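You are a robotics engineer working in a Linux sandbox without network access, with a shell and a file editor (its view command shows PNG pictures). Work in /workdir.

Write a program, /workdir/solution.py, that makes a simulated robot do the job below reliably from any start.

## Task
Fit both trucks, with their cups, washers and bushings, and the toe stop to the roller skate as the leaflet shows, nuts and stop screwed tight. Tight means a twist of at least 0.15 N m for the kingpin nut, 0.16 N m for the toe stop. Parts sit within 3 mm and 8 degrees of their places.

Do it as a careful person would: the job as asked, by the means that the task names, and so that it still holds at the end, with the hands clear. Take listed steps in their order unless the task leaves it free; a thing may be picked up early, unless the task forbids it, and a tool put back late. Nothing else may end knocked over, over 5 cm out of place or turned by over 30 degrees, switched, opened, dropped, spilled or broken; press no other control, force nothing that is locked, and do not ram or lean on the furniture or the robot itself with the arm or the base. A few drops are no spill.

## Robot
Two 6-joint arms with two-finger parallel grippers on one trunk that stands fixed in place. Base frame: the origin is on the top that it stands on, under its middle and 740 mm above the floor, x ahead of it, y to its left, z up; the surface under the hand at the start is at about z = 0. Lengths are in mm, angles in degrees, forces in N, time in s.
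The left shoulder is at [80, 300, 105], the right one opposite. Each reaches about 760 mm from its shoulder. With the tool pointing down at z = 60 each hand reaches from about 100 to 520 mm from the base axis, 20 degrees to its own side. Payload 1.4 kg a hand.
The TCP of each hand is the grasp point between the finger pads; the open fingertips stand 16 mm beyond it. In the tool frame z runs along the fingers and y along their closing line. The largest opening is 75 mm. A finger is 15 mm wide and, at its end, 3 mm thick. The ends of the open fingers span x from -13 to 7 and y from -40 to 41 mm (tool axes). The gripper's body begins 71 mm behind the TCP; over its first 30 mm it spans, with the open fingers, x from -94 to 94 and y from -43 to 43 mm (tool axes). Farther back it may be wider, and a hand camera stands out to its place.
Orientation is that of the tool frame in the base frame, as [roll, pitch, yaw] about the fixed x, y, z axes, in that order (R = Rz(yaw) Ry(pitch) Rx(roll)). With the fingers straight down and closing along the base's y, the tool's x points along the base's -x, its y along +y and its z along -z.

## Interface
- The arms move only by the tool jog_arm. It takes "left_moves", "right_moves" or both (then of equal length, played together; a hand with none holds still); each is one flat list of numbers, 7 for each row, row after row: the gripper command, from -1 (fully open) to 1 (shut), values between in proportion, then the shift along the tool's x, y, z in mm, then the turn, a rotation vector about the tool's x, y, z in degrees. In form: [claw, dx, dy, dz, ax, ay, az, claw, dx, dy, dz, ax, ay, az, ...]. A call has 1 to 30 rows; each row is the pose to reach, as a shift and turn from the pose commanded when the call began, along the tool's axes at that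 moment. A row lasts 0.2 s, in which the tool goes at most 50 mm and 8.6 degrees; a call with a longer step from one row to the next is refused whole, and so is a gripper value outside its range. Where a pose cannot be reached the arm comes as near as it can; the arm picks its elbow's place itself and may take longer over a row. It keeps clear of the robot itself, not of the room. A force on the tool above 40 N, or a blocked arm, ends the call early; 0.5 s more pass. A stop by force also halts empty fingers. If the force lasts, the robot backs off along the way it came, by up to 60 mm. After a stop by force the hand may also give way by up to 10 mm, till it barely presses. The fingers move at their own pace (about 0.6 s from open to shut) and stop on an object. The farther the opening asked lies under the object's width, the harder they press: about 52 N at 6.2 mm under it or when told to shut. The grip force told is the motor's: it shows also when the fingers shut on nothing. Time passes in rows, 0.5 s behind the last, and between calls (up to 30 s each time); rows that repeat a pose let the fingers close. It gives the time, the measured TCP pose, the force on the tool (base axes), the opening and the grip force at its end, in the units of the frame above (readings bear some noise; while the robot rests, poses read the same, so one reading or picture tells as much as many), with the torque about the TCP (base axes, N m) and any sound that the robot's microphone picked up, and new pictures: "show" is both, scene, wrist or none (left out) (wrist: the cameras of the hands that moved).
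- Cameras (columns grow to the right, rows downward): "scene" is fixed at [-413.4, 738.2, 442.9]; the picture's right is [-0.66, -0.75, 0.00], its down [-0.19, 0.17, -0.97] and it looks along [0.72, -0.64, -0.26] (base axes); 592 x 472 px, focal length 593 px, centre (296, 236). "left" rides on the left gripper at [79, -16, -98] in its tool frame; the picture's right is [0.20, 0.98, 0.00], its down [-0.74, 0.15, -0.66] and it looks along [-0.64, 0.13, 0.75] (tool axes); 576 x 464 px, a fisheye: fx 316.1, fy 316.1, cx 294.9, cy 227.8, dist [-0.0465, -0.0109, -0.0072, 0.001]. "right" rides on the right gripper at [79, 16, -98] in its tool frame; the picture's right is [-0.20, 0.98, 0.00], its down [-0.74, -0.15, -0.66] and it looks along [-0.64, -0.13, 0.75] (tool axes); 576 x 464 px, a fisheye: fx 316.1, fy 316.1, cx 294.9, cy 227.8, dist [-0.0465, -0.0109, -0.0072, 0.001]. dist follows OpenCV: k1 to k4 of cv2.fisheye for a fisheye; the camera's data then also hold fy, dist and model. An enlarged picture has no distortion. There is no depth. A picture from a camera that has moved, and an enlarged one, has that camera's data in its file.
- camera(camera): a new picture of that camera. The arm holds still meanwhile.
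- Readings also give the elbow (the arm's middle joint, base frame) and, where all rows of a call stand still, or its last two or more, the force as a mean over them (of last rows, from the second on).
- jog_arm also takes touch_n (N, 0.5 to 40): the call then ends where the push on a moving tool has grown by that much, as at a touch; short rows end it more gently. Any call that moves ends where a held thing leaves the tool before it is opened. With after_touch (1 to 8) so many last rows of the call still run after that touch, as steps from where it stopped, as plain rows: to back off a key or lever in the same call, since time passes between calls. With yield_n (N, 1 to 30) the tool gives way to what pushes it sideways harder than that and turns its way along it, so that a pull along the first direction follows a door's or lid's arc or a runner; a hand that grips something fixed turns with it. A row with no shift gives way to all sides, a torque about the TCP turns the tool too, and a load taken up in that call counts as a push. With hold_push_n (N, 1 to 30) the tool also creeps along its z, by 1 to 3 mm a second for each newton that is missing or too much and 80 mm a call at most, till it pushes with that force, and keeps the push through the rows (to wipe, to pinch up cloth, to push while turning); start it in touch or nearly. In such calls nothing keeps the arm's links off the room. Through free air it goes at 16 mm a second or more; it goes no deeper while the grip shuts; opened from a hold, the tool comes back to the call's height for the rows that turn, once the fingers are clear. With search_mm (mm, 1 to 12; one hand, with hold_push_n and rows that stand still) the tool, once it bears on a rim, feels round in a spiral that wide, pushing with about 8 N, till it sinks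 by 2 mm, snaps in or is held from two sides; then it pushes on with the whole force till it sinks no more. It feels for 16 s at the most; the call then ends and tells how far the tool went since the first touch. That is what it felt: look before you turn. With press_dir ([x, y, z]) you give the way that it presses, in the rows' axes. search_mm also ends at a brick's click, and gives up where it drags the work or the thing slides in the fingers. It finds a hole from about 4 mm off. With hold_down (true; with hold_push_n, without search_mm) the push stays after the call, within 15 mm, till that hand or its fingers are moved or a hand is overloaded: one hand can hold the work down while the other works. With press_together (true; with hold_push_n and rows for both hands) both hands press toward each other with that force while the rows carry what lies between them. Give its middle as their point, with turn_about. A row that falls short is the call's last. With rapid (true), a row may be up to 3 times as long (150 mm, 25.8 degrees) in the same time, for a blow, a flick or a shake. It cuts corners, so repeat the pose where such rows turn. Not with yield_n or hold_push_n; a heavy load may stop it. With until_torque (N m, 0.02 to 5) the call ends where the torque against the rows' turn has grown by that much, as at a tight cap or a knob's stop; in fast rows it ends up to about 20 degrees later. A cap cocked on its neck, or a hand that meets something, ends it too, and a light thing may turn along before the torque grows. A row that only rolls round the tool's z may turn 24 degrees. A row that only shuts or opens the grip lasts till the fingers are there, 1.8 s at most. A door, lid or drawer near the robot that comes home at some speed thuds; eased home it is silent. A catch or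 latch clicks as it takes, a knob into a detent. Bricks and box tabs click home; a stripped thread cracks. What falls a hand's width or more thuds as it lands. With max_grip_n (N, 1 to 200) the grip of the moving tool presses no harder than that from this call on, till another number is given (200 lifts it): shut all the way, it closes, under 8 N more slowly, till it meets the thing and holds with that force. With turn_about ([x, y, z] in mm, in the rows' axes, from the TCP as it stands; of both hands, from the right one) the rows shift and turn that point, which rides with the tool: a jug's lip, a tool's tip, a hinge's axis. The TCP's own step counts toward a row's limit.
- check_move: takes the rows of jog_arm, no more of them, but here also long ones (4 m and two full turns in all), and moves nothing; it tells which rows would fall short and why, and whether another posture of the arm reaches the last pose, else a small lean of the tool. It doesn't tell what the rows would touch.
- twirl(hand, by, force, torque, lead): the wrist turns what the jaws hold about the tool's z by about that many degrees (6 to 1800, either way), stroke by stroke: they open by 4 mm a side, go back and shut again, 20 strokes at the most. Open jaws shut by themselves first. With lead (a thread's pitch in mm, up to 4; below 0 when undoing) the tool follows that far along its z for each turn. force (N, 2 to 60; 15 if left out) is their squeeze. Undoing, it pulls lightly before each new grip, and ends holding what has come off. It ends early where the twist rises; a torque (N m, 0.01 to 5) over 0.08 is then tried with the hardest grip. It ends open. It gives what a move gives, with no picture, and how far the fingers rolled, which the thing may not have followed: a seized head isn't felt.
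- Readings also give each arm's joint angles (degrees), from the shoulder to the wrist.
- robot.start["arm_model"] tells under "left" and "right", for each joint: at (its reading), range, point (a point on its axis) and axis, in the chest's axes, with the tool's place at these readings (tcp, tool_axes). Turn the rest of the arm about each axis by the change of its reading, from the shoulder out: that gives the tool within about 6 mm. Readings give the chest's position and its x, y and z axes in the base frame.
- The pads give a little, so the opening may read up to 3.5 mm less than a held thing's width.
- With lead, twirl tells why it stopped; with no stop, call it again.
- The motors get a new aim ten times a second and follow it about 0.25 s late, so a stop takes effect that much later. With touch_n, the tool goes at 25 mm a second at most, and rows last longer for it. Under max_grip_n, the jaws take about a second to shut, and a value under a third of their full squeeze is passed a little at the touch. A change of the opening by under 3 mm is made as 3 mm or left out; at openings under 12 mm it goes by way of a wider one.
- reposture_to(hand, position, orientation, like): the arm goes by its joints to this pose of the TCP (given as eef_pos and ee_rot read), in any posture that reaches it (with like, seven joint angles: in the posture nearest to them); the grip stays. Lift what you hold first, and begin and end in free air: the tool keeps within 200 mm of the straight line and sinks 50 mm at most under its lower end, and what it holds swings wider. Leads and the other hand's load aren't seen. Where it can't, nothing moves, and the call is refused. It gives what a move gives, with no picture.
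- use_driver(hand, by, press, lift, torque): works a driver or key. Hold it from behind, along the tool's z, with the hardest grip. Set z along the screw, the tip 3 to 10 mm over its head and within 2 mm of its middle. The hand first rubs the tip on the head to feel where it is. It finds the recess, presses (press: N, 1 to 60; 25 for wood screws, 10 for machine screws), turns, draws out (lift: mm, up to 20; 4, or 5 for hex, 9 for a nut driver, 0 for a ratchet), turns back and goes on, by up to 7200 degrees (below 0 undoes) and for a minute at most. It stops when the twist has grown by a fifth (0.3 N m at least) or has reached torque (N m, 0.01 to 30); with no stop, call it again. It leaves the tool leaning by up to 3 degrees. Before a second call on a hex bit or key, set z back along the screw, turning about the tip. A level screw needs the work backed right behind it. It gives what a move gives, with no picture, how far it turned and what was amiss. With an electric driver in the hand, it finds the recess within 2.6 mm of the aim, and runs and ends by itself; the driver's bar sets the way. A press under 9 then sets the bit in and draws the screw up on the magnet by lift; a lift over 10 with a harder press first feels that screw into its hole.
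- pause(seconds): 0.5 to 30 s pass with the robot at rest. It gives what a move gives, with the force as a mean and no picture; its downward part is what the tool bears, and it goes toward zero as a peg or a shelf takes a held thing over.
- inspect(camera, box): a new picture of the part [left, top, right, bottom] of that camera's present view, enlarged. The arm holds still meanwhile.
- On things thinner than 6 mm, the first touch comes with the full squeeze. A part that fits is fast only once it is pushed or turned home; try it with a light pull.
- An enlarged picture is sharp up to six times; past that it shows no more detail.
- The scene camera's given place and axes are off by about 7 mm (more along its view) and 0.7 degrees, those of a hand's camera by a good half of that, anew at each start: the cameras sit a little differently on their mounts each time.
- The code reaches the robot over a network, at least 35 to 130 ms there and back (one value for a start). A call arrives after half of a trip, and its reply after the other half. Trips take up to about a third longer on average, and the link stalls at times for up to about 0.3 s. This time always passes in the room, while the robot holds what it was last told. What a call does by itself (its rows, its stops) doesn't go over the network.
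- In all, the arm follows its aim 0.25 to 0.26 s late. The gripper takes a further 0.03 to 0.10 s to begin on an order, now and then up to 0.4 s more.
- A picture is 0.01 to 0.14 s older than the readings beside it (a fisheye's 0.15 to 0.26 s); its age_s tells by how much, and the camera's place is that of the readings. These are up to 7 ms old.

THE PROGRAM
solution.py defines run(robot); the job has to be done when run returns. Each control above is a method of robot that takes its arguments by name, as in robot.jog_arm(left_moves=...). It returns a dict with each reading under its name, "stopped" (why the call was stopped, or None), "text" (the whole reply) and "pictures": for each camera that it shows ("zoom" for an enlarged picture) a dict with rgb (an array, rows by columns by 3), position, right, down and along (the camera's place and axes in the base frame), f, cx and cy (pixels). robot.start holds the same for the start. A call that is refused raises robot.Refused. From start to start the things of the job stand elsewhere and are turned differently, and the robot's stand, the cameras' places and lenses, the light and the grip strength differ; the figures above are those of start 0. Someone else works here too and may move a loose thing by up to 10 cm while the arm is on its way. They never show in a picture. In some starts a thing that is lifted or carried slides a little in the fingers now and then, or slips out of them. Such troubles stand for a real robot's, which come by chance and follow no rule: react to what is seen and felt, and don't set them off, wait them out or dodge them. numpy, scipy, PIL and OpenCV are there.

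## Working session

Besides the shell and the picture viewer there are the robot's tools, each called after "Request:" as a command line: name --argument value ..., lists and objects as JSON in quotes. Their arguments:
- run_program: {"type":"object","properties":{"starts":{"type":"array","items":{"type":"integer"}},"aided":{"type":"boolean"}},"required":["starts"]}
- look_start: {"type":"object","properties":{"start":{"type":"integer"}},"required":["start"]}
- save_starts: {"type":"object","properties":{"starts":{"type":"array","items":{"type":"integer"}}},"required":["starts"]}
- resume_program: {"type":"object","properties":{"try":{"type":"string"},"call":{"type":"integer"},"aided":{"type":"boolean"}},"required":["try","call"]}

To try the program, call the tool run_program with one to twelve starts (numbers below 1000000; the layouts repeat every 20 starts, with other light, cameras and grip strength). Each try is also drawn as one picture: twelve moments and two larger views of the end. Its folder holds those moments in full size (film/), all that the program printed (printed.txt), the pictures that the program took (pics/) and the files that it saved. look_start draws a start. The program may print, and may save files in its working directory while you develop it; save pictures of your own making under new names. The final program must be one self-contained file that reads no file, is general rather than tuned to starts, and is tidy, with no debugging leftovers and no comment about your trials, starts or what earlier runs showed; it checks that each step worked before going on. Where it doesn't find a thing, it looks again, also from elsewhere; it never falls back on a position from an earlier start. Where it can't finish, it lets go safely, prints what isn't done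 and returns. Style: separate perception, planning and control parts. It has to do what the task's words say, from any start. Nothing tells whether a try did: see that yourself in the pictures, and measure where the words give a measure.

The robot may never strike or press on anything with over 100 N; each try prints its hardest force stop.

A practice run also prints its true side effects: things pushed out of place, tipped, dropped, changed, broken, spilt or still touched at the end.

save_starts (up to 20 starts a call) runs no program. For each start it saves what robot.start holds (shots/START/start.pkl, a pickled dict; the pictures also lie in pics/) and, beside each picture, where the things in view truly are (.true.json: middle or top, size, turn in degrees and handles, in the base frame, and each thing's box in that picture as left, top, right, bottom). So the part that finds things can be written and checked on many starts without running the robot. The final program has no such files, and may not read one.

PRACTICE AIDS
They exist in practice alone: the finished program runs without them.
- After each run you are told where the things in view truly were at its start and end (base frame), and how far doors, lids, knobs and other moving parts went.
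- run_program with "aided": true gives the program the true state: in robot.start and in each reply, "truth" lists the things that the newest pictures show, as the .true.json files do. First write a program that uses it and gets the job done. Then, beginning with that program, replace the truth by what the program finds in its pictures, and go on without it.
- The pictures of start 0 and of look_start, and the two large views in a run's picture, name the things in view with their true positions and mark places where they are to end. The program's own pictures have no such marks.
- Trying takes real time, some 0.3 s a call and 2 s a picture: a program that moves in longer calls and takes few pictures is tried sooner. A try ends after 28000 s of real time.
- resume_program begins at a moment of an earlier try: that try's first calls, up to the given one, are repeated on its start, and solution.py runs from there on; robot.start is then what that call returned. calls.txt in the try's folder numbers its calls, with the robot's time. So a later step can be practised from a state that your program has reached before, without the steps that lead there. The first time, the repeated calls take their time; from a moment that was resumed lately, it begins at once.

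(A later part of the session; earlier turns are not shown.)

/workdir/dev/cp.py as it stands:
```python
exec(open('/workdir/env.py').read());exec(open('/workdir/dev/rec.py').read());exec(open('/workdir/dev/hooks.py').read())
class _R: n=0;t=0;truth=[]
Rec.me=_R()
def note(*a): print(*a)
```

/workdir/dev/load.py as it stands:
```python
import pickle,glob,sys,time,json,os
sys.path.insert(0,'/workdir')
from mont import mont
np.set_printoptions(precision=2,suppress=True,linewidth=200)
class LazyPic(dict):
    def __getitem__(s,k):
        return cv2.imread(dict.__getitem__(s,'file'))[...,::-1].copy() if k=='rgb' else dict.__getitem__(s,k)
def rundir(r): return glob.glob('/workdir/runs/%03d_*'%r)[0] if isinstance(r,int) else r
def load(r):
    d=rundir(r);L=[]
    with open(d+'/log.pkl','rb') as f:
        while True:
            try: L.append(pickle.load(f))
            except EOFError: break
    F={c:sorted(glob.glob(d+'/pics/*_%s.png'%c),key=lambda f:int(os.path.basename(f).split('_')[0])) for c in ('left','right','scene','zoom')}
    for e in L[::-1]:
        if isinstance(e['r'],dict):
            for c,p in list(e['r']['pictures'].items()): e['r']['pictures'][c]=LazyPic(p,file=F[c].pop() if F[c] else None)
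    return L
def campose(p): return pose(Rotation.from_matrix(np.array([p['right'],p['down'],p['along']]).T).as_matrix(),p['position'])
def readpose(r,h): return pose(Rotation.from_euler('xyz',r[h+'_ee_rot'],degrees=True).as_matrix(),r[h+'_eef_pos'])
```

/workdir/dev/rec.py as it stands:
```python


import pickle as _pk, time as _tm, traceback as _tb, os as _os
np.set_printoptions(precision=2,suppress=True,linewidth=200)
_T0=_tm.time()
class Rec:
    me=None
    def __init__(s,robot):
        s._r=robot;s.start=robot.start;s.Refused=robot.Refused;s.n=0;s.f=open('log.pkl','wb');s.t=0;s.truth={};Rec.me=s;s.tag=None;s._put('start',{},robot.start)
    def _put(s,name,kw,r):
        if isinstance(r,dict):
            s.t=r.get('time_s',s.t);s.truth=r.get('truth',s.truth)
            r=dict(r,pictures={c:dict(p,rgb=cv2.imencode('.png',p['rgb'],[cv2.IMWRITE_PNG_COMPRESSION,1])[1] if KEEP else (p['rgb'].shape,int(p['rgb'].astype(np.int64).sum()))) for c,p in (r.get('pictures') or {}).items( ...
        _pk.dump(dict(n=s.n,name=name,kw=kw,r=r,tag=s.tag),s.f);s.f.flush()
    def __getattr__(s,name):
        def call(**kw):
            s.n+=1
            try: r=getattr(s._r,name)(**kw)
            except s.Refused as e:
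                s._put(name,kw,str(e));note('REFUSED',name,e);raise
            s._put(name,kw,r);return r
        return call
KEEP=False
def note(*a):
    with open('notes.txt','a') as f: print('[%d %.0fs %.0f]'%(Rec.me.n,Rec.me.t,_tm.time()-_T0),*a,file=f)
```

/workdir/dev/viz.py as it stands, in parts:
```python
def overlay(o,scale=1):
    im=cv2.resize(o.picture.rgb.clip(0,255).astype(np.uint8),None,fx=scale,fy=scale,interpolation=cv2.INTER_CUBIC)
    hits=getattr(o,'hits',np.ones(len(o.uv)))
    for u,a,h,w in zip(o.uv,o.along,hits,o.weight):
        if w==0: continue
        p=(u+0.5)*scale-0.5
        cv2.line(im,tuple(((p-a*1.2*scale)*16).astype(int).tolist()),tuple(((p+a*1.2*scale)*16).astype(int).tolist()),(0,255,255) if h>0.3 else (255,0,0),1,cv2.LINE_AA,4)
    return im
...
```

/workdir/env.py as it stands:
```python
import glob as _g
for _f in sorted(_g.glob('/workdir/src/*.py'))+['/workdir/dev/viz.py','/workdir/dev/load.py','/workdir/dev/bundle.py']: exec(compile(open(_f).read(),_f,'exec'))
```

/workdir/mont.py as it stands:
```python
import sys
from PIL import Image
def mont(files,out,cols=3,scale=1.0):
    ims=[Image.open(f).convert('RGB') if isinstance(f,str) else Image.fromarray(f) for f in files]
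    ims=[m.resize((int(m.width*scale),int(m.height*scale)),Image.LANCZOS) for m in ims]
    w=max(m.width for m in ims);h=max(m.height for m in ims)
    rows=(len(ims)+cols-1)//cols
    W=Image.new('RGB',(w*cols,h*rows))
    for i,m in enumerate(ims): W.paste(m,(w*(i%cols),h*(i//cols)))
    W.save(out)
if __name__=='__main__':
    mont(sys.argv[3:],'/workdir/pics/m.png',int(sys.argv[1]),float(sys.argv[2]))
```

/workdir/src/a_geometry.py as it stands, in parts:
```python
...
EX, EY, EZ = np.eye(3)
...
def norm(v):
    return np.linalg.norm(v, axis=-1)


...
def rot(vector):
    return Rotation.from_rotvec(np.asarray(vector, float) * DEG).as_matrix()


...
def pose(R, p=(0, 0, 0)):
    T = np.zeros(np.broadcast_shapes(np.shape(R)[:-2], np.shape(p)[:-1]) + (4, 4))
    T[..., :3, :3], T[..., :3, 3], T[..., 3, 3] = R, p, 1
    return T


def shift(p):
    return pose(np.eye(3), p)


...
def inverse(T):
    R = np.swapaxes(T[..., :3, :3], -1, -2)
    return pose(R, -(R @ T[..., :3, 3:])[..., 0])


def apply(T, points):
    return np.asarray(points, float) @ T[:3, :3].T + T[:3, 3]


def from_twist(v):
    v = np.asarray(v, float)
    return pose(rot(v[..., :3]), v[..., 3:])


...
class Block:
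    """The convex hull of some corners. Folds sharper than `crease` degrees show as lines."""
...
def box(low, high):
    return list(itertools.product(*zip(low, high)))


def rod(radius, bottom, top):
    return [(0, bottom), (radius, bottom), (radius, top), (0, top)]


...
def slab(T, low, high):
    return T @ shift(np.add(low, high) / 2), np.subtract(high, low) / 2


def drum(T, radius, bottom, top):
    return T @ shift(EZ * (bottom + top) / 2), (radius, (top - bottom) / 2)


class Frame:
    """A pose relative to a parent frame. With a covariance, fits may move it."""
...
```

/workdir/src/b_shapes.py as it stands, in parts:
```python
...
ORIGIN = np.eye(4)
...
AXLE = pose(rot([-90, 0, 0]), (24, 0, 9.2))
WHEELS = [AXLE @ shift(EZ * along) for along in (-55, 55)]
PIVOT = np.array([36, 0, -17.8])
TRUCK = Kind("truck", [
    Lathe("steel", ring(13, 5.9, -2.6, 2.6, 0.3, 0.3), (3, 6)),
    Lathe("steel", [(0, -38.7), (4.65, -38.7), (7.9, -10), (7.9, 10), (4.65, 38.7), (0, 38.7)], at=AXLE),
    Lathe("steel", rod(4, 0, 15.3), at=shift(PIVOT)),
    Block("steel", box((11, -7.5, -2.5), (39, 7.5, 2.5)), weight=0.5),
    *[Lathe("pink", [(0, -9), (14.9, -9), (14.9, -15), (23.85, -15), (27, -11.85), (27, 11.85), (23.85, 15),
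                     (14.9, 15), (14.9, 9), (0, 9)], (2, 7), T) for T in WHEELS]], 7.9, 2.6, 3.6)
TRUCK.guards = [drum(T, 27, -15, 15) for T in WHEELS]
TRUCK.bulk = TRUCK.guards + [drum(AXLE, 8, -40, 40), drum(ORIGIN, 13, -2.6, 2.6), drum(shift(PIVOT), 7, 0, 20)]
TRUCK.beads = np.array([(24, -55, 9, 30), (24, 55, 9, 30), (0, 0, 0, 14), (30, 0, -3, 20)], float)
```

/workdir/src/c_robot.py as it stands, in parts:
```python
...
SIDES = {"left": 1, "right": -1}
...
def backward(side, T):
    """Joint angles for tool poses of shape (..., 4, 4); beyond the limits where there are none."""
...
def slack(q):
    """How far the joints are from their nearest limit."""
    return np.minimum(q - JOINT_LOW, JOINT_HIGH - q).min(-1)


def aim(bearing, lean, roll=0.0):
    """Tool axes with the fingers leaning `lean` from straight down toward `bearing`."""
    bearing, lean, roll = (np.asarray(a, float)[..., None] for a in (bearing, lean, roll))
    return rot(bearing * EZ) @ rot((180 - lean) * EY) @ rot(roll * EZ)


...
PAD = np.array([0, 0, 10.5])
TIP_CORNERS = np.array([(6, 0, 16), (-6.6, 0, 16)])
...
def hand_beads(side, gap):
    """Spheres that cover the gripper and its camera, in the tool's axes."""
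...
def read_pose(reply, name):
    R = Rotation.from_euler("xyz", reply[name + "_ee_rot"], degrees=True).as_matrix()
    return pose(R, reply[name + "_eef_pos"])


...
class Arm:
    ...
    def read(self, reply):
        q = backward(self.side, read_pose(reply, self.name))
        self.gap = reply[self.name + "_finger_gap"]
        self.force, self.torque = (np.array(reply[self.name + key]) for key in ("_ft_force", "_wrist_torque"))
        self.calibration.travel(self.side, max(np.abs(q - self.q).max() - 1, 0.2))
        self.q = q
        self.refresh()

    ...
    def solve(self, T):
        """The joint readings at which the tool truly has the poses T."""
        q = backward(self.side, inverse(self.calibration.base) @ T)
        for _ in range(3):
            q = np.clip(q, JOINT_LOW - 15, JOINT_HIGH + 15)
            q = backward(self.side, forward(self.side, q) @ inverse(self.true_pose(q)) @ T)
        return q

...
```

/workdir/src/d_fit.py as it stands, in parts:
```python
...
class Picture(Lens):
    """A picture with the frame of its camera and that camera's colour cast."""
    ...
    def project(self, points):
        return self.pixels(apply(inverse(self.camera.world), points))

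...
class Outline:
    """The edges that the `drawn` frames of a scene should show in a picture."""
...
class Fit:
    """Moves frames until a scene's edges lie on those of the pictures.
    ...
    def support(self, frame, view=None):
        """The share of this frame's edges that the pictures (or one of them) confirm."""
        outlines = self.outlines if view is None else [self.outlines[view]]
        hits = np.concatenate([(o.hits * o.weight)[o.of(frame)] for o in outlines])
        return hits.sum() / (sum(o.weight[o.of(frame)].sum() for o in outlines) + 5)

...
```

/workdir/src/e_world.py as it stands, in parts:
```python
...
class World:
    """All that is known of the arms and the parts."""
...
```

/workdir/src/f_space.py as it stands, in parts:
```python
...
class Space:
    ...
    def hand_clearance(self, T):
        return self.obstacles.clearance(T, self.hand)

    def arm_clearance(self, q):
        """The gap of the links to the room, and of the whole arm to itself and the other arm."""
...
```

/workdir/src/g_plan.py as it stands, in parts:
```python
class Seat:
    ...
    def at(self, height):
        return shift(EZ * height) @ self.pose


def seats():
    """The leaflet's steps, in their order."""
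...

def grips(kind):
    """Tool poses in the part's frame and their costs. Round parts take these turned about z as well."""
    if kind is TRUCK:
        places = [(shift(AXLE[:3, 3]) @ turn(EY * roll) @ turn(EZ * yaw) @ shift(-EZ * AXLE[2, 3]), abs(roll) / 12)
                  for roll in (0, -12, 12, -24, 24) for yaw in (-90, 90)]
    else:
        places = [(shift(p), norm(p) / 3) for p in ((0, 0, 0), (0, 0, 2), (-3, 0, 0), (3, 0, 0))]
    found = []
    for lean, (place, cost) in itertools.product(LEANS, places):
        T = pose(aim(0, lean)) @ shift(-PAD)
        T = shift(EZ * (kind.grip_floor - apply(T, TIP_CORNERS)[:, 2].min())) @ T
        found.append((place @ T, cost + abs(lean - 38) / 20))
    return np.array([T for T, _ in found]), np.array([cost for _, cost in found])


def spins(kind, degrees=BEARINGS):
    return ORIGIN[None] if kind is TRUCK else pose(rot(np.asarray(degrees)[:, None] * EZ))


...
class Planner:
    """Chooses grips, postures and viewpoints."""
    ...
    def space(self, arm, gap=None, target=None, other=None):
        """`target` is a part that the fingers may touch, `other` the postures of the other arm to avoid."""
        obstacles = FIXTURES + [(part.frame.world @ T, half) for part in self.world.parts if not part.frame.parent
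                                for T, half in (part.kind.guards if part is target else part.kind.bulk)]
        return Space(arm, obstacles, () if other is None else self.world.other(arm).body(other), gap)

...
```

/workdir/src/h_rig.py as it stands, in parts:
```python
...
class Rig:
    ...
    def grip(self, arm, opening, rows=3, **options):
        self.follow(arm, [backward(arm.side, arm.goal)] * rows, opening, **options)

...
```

View /workdir/pics/m.png

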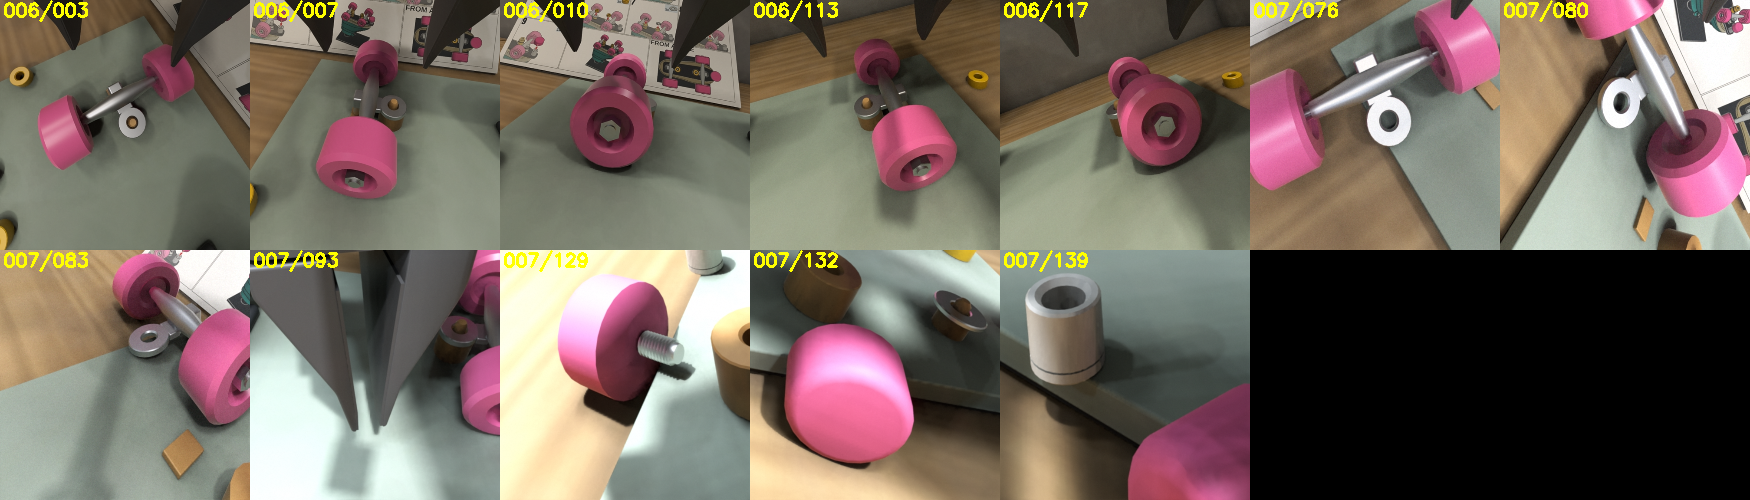

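```bash
cd /workdir && cat > t2.py <<'E'
exec(open('/workdir/dev/cp.py').read())
V=[]
for run,B,names in ((6,(368,18,0),('003','007','113')),(7,(318,18,0),('076','080','083')),(8,(368,18,0),('155',))):
    L=load(run)
    for e in L:
        p=e['r']['pictures'].get('zoom') if isinstance(e['r'],dict) else None
        if p and os.path.basename(p['file'])[:3] in names:
            C=Frame(campose(p));pic=Picture(p,C);best=(0,)
            t=min([t for t in e['r']['truth'] if t['name']=='skate truck'],key=lambda t:norm(np.array(t['centre'])-C.T[:3,3]))
            for tilt in {t['tilt'],-t['tilt']}:
                f=Frame(pose(rot(EZ*t['yaw'])@rot(EY*tilt),t['centre'])@shift((-13.5,0,0)),[6,6,6,12,12,12])
                F=Fit([pic],[(TRUCK.shape,f)],[f],None,60,(30,14,8,4),32,5)
                if F.support(f)>best[0]:best=(F.support(f),f.T,F)
            print(run,p['file'][-12:],t['tilt'],best[0]);V.append((p['file'],dict(f=p['f'],cx=p['cx'],cy=p['cy']),inverse(best[1])@C.T))
pickle.dump(V,open('truckviews.pkl','wb'))
E
python3 t2.py; cat > t3.py <<'E'
exec(open('/workdir/dev/cp.py').read())
ims=[]
for f,d,C in pickle.load(open('truckviews.pkl','rb')):
    pic=Picture(dict(d,rgb=cv2.imread(f)[...,::-1]),Frame(C));fr=Frame(ORIGIN);o=Outline(pic,[(TRUCK.shape,fr)],[fr],4)
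    pic.rgb=255*(pic.rgb/255)**.7
    c=pic.project(np.array([18,0,0.]));r=int(36*pic.focal[0]/norm(C[:3,3]));s=220/r;im=overlay(o,s);u,v=(c*s).astype(int);ims.append(im[v-220:v+220,u-220:u+220][::-1,::-1,::-1])
ims.append(ims[0]*0);cv2.imwrite('pics/m.png',np.vstack([np.hstack(ims[:4]),np.hstack(ims[4:])]))
E
python3 - <<'E'
import re
s=open('/workdir/src/b_shapes.py').read()
s=s.replace('''    Block("steel", box((11, -7.5, -2.5), (39, 7.5, 2.5)), weight=0.5),
''','''    Block("steel", box((11, -7.5, -2.5), (26, 7.5, 2.5)), weight=0.5),
    Block("steel", box((24, -6, -2.5), (41, 6, 10)), weight=0.5),
''')
open('/workdir/src/b_shapes.py','w').write(s)
E
python3 t3.py
```

```text
Traceback (most recent call last):
  File "/workdir/t2.py", line 4, in <module>
    L=load(run)
  File "/workdir/dev/load.py", line 17, in load
    if isinstance(e['r'],dict):
                  ~^^^^^
TypeError: list indices must be integers or slices, not str
Traceback (most recent call last):
  File "/workdir/t3.py", line 3, in <module>
    for f,d,C in pickle.load(open('truckviews.pkl','rb')):
                             ~~~~^^^^^^^^^^^^^^^^^^^^^^^
FileNotFoundError: [Errno 2] No such file or directory: 'truckviews.pkl'
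```

View /workdir/pics/m.png

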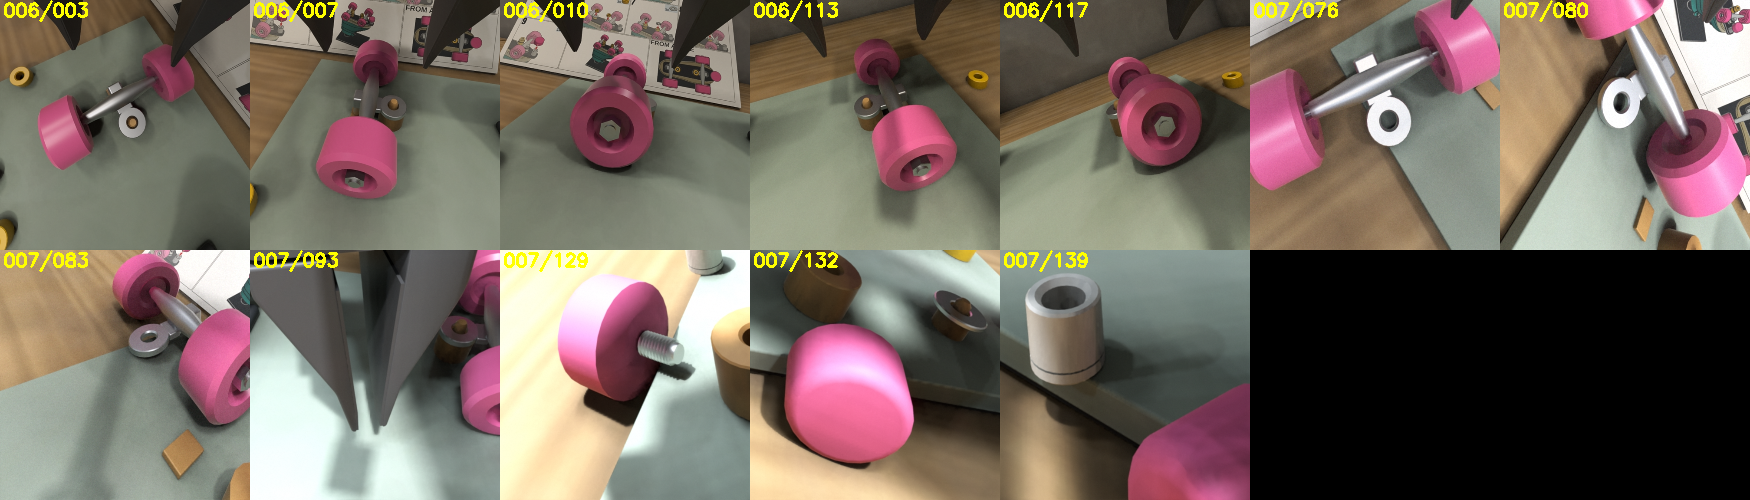

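```bash
cd /workdir && python3 - <<'E'
import pickle
for r in ('006_start2','007_start8'):
    L=pickle.load(open('runs/%s/log.pkl'%r,'rb'));print(type(L),len(L));e=L[3] if isinstance(L,list) else L
    print(type(e),list(e.keys()) if isinstance(e,dict) else [type(x) for x in e]);print([k for k in e['r']],{c:list(p) for c,p in e['r']['pictures'].items()})
E
sed -i "s/    F={c:sorted/    if isinstance(L[0],list): L=L[0]\n    F={c:sorted/" dev/load.py; python3 t2.py && python3 t3.py
```

```text
<class 'list'> 178
<class 'dict'> ['n', 'name', 'kw', 'cmd', 'r', 'pics']Traceback (most recent call last):
  File "<stdin>", line 4, in <module>
KeyError: 'pictures'
Traceback (most recent call last):
  File "/workdir/t2.py", line 4, in <module>
    L=load(run)
  File "/workdir/dev/load.py", line 19, in load
    for c,p in list(e['r']['pictures'].items()): e['r']['pictures'][c]=LazyPic(p,file=F[c].pop() if F[c] else None)
                    ~~~~~~^^^^^^^^^^^^
KeyError: 'pictures'
```

```bash
cd /workdir && sed -i "s/    if isinstance(L\[0\],list): L=L\[0\]/    if isinstance(L[0],list): L=[dict(e,r=dict(e['r'],pictures=e['pics'])) for e in L[0] if 'pics' in e]/" dev/load.py; python3 t2.py && python3 t3.py
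```

```text
6 003_zoom.png 0 0.6158814534529738
6 007_zoom.png 0 0.668066139589724
6 113_zoom.png 0 0.6620458498997481
7 076_zoom.png 19 0.6843903199519366
7 080_zoom.png 19 0.6024003010187321
7 083_zoom.png 19 0.5874138352605511
8 155_zoom.png 0 0.6875756481576804
```

View /workdir/pics/m.png

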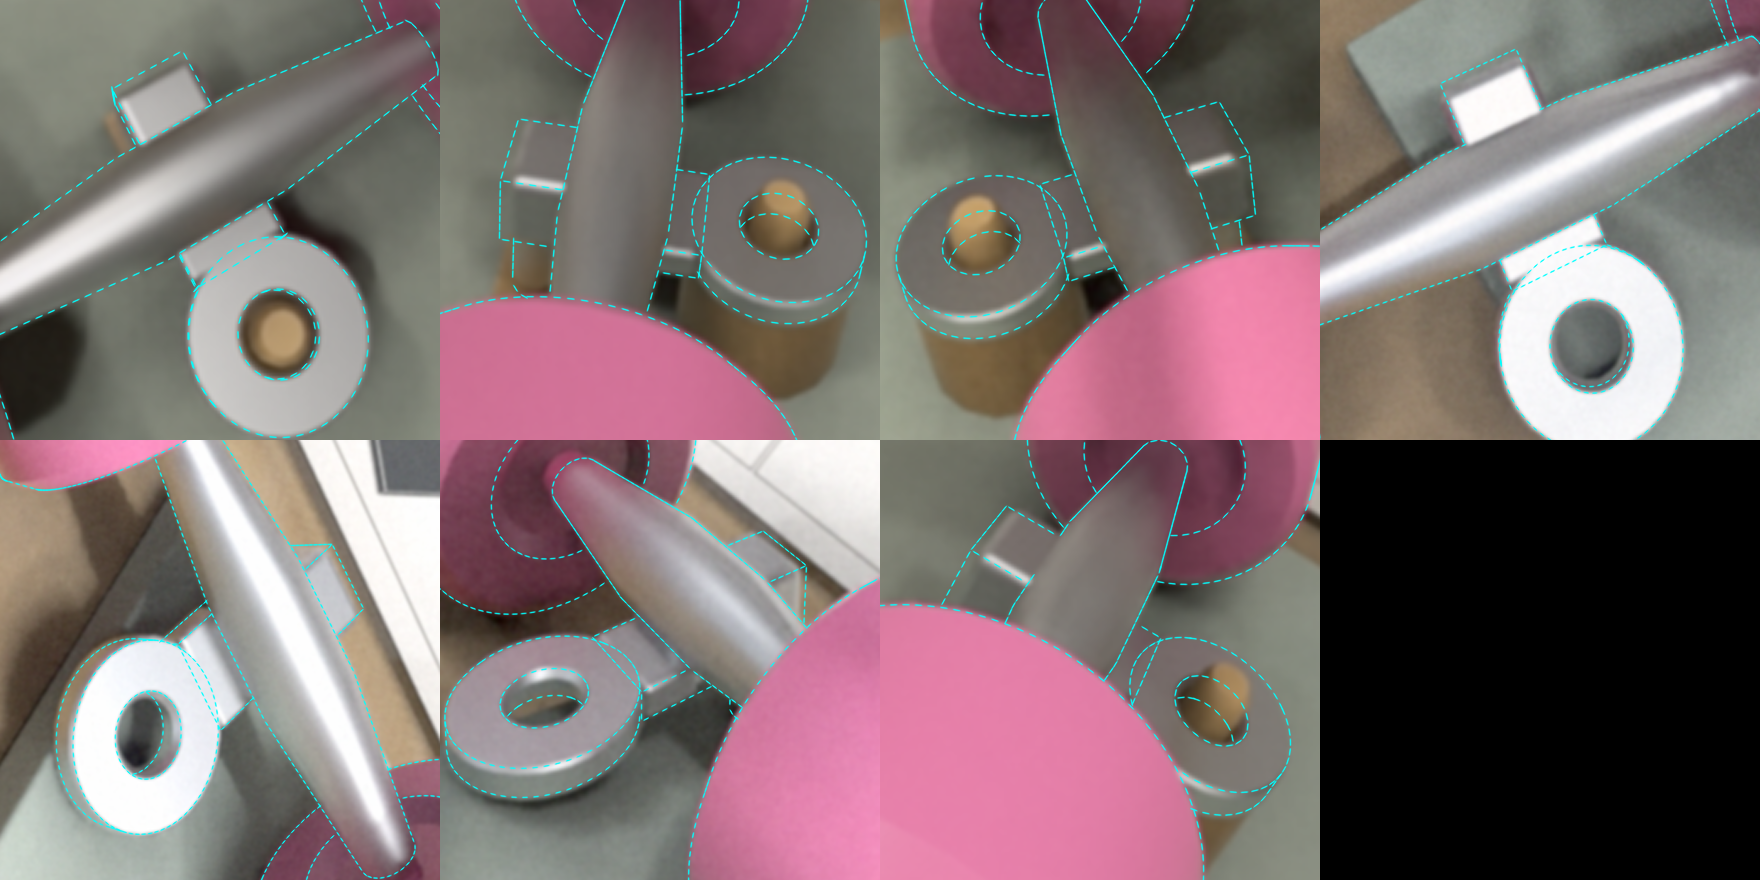

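```bash
cd /workdir && python3 - <<'E'
s=open('/workdir/src/b_shapes.py').read()
s=s.replace('box((24, -6, -2.5), (41, 6, 10)), weight=0.5),','box(*PIVOT_BLOCK), weight=0.5),').replace('box((11, -7.5, -2.5), (26, 7.5, 2.5))','box((9, -7.5, -2.4), (26, 7.5, 2.4))')
s=s.replace('PIVOT = np.array([36, 0, -17.8])\n','PIVOT = np.array([36, 0, -17.8])\nPIVOT_BLOCK = (24, -5.5, -1.5), (39.2, 5.5, 9.7)\n').replace('rod(4, 0, 15.3)','rod(4, 0, 17)')
s=s.replace('''TRUCK.guards = [drum(T, 27, -15, 15) for T in WHEELS]
TRUCK.bulk = TRUCK.guards + [drum(AXLE, 8, -40, 40), drum(ORIGIN, 13, -2.6, 2.6), drum(shift(PIVOT), 7, 0, 20)]
''','''TRUCK.guards = TRUCK.bulk = [*[drum(T, 27, -15, 15) for T in WHEELS], drum(AXLE, 7.5, -40, 40),
                             drum(ORIGIN, 13, -2.6, 2.6), drum(shift(PIVOT), 4, 0, 20), slab(ORIGIN, *PIVOT_BLOCK)]
''')
open('/workdir/src/b_shapes.py','w').write(s)
s=open('/workdir/src/g_plan.py').read()
a=s.index('def grips(kind):');b=s.index('def spins(')
s=s[:a]+'''class Grip:
    """The tool's pose in a part's frame. The pads are over `spot`, and the fingertips as low as it is."""

    def __init__(self, spot, bearing, lean, width, cost):
        T = pose(aim(bearing, lean)) @ shift(-PAD)
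        self.pose = shift(spot - EZ * apply(T, TIP_CORNERS)[:, 2].min()) @ T
        self.lean, self.width, self.cost = lean, width, cost


def grips(kind):
    """The ways to hold a part, cheapest first. Round parts take these turned about z as well."""
    if kind is TRUCK:
        found = [Grip((x, 0, -4), 180, lean, 11, abs(lean - 58) / 20)
                 for lean, x in ((46, 41.8), (53, 41.6), (62, 41.2), (75, 40.3), (88, 39))]
        found += [Grip((27.6, 0, 3.6), bearing, lean, 23, 1 + abs(lean - 38) / 20)
                  for lean in LEANS[abs(LEANS) < 50] for bearing in (-90, 90)]
    else:
        found = [Grip((x, 0, kind.grip_floor + z), 0, lean, 2 * kind.radius, (abs(x) + z) / 3 + abs(lean - 38) / 20)
                 for lean in LEANS for x, z in ((0, 0), (0, 2), (-3, 0), (3, 0))]
    return sorted(found, key=lambda grip: grip.cost)


'''+s[b:]
open('/workdir/src/g_plan.py','w').write(s)
E
cat > t2.py <<'E'
exec(open('/workdir/dev/cp.py').read())
st=pickle.load(open('shots/2/start.pkl','rb'))
for B in ((318,18),(318,-82),(368,18),(368,68),(318,118),(368,-82),(268,-32)):
    w=World(st);w.calibration.origin=shift((-B[0],-B[1],0));pl=Planner(w);print(B)
    for seat in seats()[6:8]:
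        for a in w.arms:
            sp=pl.space(a,20);o=[]
            for g in grips(TRUCK):
                sp.hand=hand_beads(a.side,g.width+5);T=np.array([seat.at(h)@g.pose for h in (0,seat.entry,seat.entry+12)]);q=a.solve(T)
                if slack(q).min()>0:o.append('%s%d:%.0f/%.0f/%.0f'%('C' if g.width<15 else 'E',g.lean,slack(q).min(),sp.hand_clearance(T).min(),sp.arm_clearance(q).min()))
            print('  ',seat.name,a.name,*sorted(o))
E
python3 t2.py
```

```text
(318, 18)
   rear truck left C46:3/10/40 C53:8/10/40 C62:16/10/40 C75:16/10/40 C88:5/10/40 E40:6/3/40 E46:13/3/40
   rear truck right
   front truck left E-45:5/5/40
   front truck right C46:10/10/40 C53:18/9/40 C62:29/7/40 C75:22/2/40 C88:14/-2/40 E40:1/3/40 E46:9/3/40
(318, -82)
   rear truck left C46:15/10/40 C53:26/10/40 C62:40/10/40 C75:30/10/40 C88:25/10/40 E-45:3/5/40 E46:0/3/40
   rear truck right E-45:1/5/40 E46:6/3/40
   front truck left
   front truck right E34:4/3/40 E40:10/3/40 E46:17/3/40
(368, 18)
   rear truck left C53:4/10/40 C62:11/10/40 C75:15/10/40 C88:4/10/40 E40:9/3/40 E46:18/3/40
   rear truck right
   front truck left
   front truck right C46:4/10/40 C53:12/9/40 C62:24/7/40 C75:20/2/40 C88:12/-2/40 E40:3/3/40 E46:13/3/40
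(368, 68)
   rear truck left E34:5/3/40 E40:14/3/40 E46:22/3/40
   rear truck right
   front truck left E46:8/3/40
   front truck right C46:7/10/40 C53:19/9/40 C62:34/7/40 C75:26/2/40 C88:20/-2/40 E46:3/3/40
(318, 118)
   rear truck left E34:6/3/40 E40:13/3/40 E46:20/3/40
   rear truck right
   front truck left E40:4/3/40 E46:11/3/40
   front truck right C46:17/10/40 C53:29/9/40 C62:45/7/40 C75:37/2/40 C88:32/-2/40 E-45:4/5/40
(368, -82)
   rear truck left C46:7/10/40 C53:19/10/40 C62:35/10/40 C75:27/10/40 C88:21/10/40 E46:2/3/40
   rear truck right E46:9/3/40
   front truck left
   front truck right E34:5/3/40 E40:14/3/40 E46:22/3/40
(268, -32)
   rear truck left C46:15/10/40 C53:23/10/40 C62:34/10/40 C75:26/10/40 C88:19/10/40 E-45:5/5/40 E46:1/3/40
   rear truck right E-45:0/5/40
   front truck left
   front truck right C46:6/10/40 C53:11/9/40 C62:17/7/40 C75:16/2/40 C88:5/-2/40 E-45:6/5/40 E40:1/3/40 E46:6/3/40
```

```bash
cd /workdir && cat > dev/lag.py <<'E'
def lags(run):
    L=load(run);G={h:read_pose(L[0]['r'],h) for h in SIDES};D=[];Q={h:backward(SIDES[h],G[h]) for h in SIDES}
    for e in L[1:]:
        if e['name']!='jog_arm' or not isinstance(e['r'],dict):continue
        for h,sd in SIDES.items():
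            if h+'_moves' in e['kw']:
                R=np.reshape(e['kw'][h+'_moves'],(-1,7));P=G[h]@from_twist(np.r_[np.zeros((1,6)),R[:,[4,5,6,1,2,3]]]);G[h]=P[-1];q=backward(sd,P);r=backward(sd,read_pose(e['r'],h))
                D.append((e['n'],sd,q,Q[h],r,e['r']));Q[h]=r
    return D
E
cat > t2.py <<'E'
exec(open('/workdir/dev/cp.py').read());exec(open('dev/lag.py').read())
D=lags(8)
for n,sd,q,r0,r,_ in D:
    if n<76 and sd==1:print(n,len(q)-1,'lag',q[-1]-r,'last',(q[-1]-q[max(len(q)-4,0)]).round(1),'q',r.round())
E
python3 t2.py | cut -c1-190
```

```text
1 4 lag [-0.28 -0.24 -0.16 -0.21  0.09 -0.08] last [ -7.4 -18.3  13.1  -2.7   0.2  -0.3] q [-10.   0.  95.  75.  90.   0.]
3 4 lag [ 0.16  0.35 -0.29  0.31 -0.13  0.24] last [ 2.1  6.9 -1.   1.9 -9.4  2.9] q [-7.  9. 94. 77. 77.  4.]
6 3 lag [ 0.06 -0.59  0.51 -0.26 -0.45  0.04] last [  5.3  -1.7  11.6  -9.3 -11.3   2.3] q [ -2.   9. 105.  69.  66.   6.]
8 6 lag [-0.25 -0.17 -0.13  0.06 -0.59 -0.39] last [-0.3 -3.2 -0.2 -1.3 -8.8 -3.9] q [ -2.  -0. 105.  65.  42.  -4.]
10 7 lag [ 0.16  0.26 -0.68  0.31 -0.34 -0.17] last [ 9.8  0.7 -4.6 -1.5 -4.3  2.7] q [12.  8. 81. 57. 31.  4.]
12 13 lag [-0.1  -0.44  0.28  0.05  0.33  0.2 ] last [-0.2 -2.8  4.6  4.  11.1 -0.4] q [-10.   0.  95.  75.  90.  -0.]
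23 16 lag [ 0.    0.21  0.2  -0.13  0.07 -0.34] last [ 6.5  5.9  4.2 -3.5  8.7 -1.6] q [ 54. -19. 134.  29. 114.  33.]
26 7 lag [ 0.18  0.25  0.18 -0.23  0.58  0.39] last [ 0.   0.7  1.4 -2.2  0.   0. ] q [ 55. -17. 140.  21. 113.  33.]
27 7 lag [-0.22  0.    0.39 -0.5   0.02 -0.04] last [ 0.   0.7  1.4 -2.2  0.   0. ] q [ 55. -16. 140.  21. 114.  34.]
29 5 lag [-0.18 -0.06  0.62 -0.76 -0.25 -0.13] last [ 0.   1.1  1.6 -2.7  0.   0. ] q [ 55. -15. 142.  16. 114.  33.]
30 3 lag [-0.08  0.03  0.18 -0.14 -0.05 -0.  ] last [-0. -0.  0. -0. -0. -0.] q [ 55. -15. 143.  16. 114.  33.]
31 7 lag [-0.07 -0.17 -0.5   0.59  0.13  0.09] last [-0.  -1.4 -4.1  5.5 -0.  -0. ] q [ 55. -19. 135.  28. 114.  33.]
32 15 lag [-0.02  0.24 -0.2   0.11 -0.04 -0.21] last [-1.5 11.2 -2.3  0.2 -5.8 -6.5] q [33. -4. 84. 57. 88. -1.]
33 7 lag [ 0.15 -0.25  0.21 -0.3   0.16  0.02] last [ 0.  -0.7  2.5 -1.9  0.   0. ] q [33. -4. 87. 54. 87. -1.]
37 7 lag [ 0.15 -0.12 -0.07 -0.07  0.22  0.12] last [ 0.  -0.5  2.4 -1.8  0.   0. ] q [34. -8. 95. 47. 88. -1.]
40 7 lag [ 0.14 -0.03 -0.15 -0.12  0.18  0.41] last [ 0.  -0.6  2.4 -1.9  0.   0. ] q [34. -8. 94. 48. 88. -1.]
43 7 lag [ 0.38 -0.12 -0.05 -0.04  0.67  0.29] last [ 0.  -0.6  2.4 -1.9  0.   0. ] q [34. -7. 93. 49. 89. -1.]
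46 7 lag [ 0.21 -0.16 -0.01 -0.04  0.27  0.3 ] last [ 0.  -0.6  2.4 -1.9  0.   0. ] q [35. -7. 93. 49. 90. -1.]
49 7 lag [-0.17  0.3   0.63 -0.2  -0.36  0.18] last [ 0.  -0.3  1.5 -1.2  0.   0. ] q [35. -8. 96. 46. 90. -1.]
52 2 lag [-0.09  0.48  0.66 -0.26 -0.45  0.17] last [-0.  -0.1  0.8 -0.6 -0.1 -0. ] q [35. -9. 97. 45. 90. -1.]
53 2 lag [-0.14  0.58  0.67 -0.17 -0.49  0.13] last [-0.  -0.2  0.8 -0.7 -0.   0. ] q [35. -9. 97. 45. 90. -1.]
56 5 lag [-0.08  0.3  -0.37  0.32 -0.42  0.19] last [-0.   0.3 -1.4  1.1 -0.  -0. ] q [35. -8. 96. 46. 90. -1.]
57 3 lag [-0.02  0.14 -0.15  0.16 -0.19  0.02] last [ 0. -0.  0. -0. -0.  0.] q [35. -8. 96. 46. 90. -0.]
58 4 lag [-0.11  0.32 -0.39  0.3  -0.2   0.1 ] last [-0.   1.6 -6.7  5.1 -0.  -0. ] q [35. -6. 88. 53. 90. -1.]
62 12 lag [-0.08  0.26 -0.08  0.27 -0.29 -0.32] last [ -4.    0.9   8.6   2.   -5.1 -12.4] q [-12. -16. 130.  64.  50. -88.]
65 7 lag [ 0.2   0.26  0.26 -0.32  0.07  0.17] last [ 0.   0.6  1.5 -2.1 -0.   0. ] q [-13. -15. 136.  56.  49. -90.]
66 7 lag [ 0.16  0.13  0.13 -0.21  0.25 -0.06] last [ 0.   0.6  1.5 -2.1 -0.   0. ] q [-13. -14. 137.  56.  49. -89.]
68 5 lag [-0.06 -0.3   0.39 -0.26  0.13  0.21] last [ 0.   0.9  1.6 -2.6 -0.   0. ] q [-12. -12. 139.  52.  49. -90.]
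69 3 lag [ 0.16 -0.19  0.14 -0.19  0.13  0.2 ] last [ 0.  0.  0.  0. -0.  0.] q [-13. -12. 140.  52.  49. -90.]
70 7 lag [ 0.21 -0.24 -0.2   0.05  0.13  0.11] last [-0.  -1.2 -4.1  5.4  0.  -0. ] q [-13. -16. 131.  64.  49. -90.]
71 11 lag [ 0.13  0.55 -0.89  0.48  0.16  0.34] last [ 12.5  13.  -18.8  10.7   5.2  23.1] q [39.  4. 68. 65. 91.  3.]
72 7 lag [ 0.01 -0.13 -0.1  -0.14 -0.11  0.29] last [ 0.  -1.   3.2 -2.2  0.   0. ] q [39.  3. 72. 62. 91.  3.]
```

```bash
cd /workdir && cat > t2.py <<'E'
exec(open('/workdir/dev/cp.py').read());exec(open('dev/lag.py').read())
D=lags(8);L=load(8);G={n:q[-1] for n,sd,q,*_ in D if sd==1};g=None
for e in L[1:95]:
    g=G.get(e['n'],g)
    if (11<e['n']<20 or 32<e['n']<38 or 45<e['n']<58 or 84<e['n']<92) and 'left_eef_pos' in e['r']:print(e['n'],e['name'],[k for k in e['kw']],e['r']['time_s'],g-backward(1,read_pose(e['r'],'left')),e['r']['left_ft_force'])
print(L[35]['r'].keys())
E
python3 t2.py | cut -c1-190
```

```text
12 jog_arm ['left_moves'] 16.3 [-0.1  -0.44  0.28  0.05  0.33  0.2 ] [0.6, -0.6, -0.2]
13 jog_arm ['right_moves'] 18.3 [-0.04 -0.44  0.28  0.05  0.44  0.25] [0.5, -0.1, -0.1]
16 jog_arm ['right_moves'] 20.6 [-0.04 -0.44  0.28  0.05  0.44  0.25] [0.0, -0.7, 0.5]
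18 jog_arm ['right_moves'] 23.6 [-0.04 -0.44  0.28  0.05  0.44  0.25] [0.3, 0.3, -0.4]
33 jog_arm ['left_moves'] 61.6 [ 0.15 -0.25  0.21 -0.3   0.16  0.02] [0.7, 0.1, 0.7]
34 jog_arm ['right_moves'] 69.0 [ 0.14 -0.24  0.2  -0.3   0.16  0.01] [1.3, 0.1, 0.5]
37 jog_arm ['left_moves'] 72.9 [ 0.15 -0.12 -0.07 -0.07  0.22  0.12] [-0.9, 0.5, -0.9]
46 jog_arm ['left_moves'] 83.4 [ 0.21 -0.16 -0.01 -0.04  0.27  0.3 ] [0.5, 0.8, 0.5]
49 jog_arm ['left_moves'] 86.8 [-0.17  0.3   0.63 -0.2  -0.36  0.18] [-0.2, 0.1, 2.2]
52 jog_arm ['left_moves'] 89.3 [-0.09  0.48  0.66 -0.26 -0.45  0.17] [-0.5, 0.8, 2.9]
53 jog_arm ['left_moves'] 90.2 [-0.14  0.58  0.67 -0.17 -0.49  0.13] [-0.7, 1.6, 3.9]
56 jog_arm ['left_moves'] 93.0 [-0.08  0.3  -0.37  0.32 -0.42  0.19] [-1.1, 1.0, -1.2]
57 jog_arm ['left_moves'] 94.4 [-0.02  0.14 -0.15  0.16 -0.19  0.02] [-0.9, 1.3, -0.7]
85 jog_arm ['left_moves'] 142.5 [ 0.11 -0.29  0.28 -0.51  0.15  0.32] [0.6, -0.7, 1.0]
88 jog_arm ['left_moves'] 144.9 [ 0.09 -0.23  0.15 -0.34  0.22  0.31] [0.6, 0.3, 0.0]
89 jog_arm ['left_moves'] 146.7 [ 0.01  0.55 -0.74  0.53 -0.03  0.  ] [-0.6, 0.9, -1.7]
dict_keys(['stopped', 'text', '2.26 times; it has an f, cx and cy of its own', 'truth', 'pictures'])
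```

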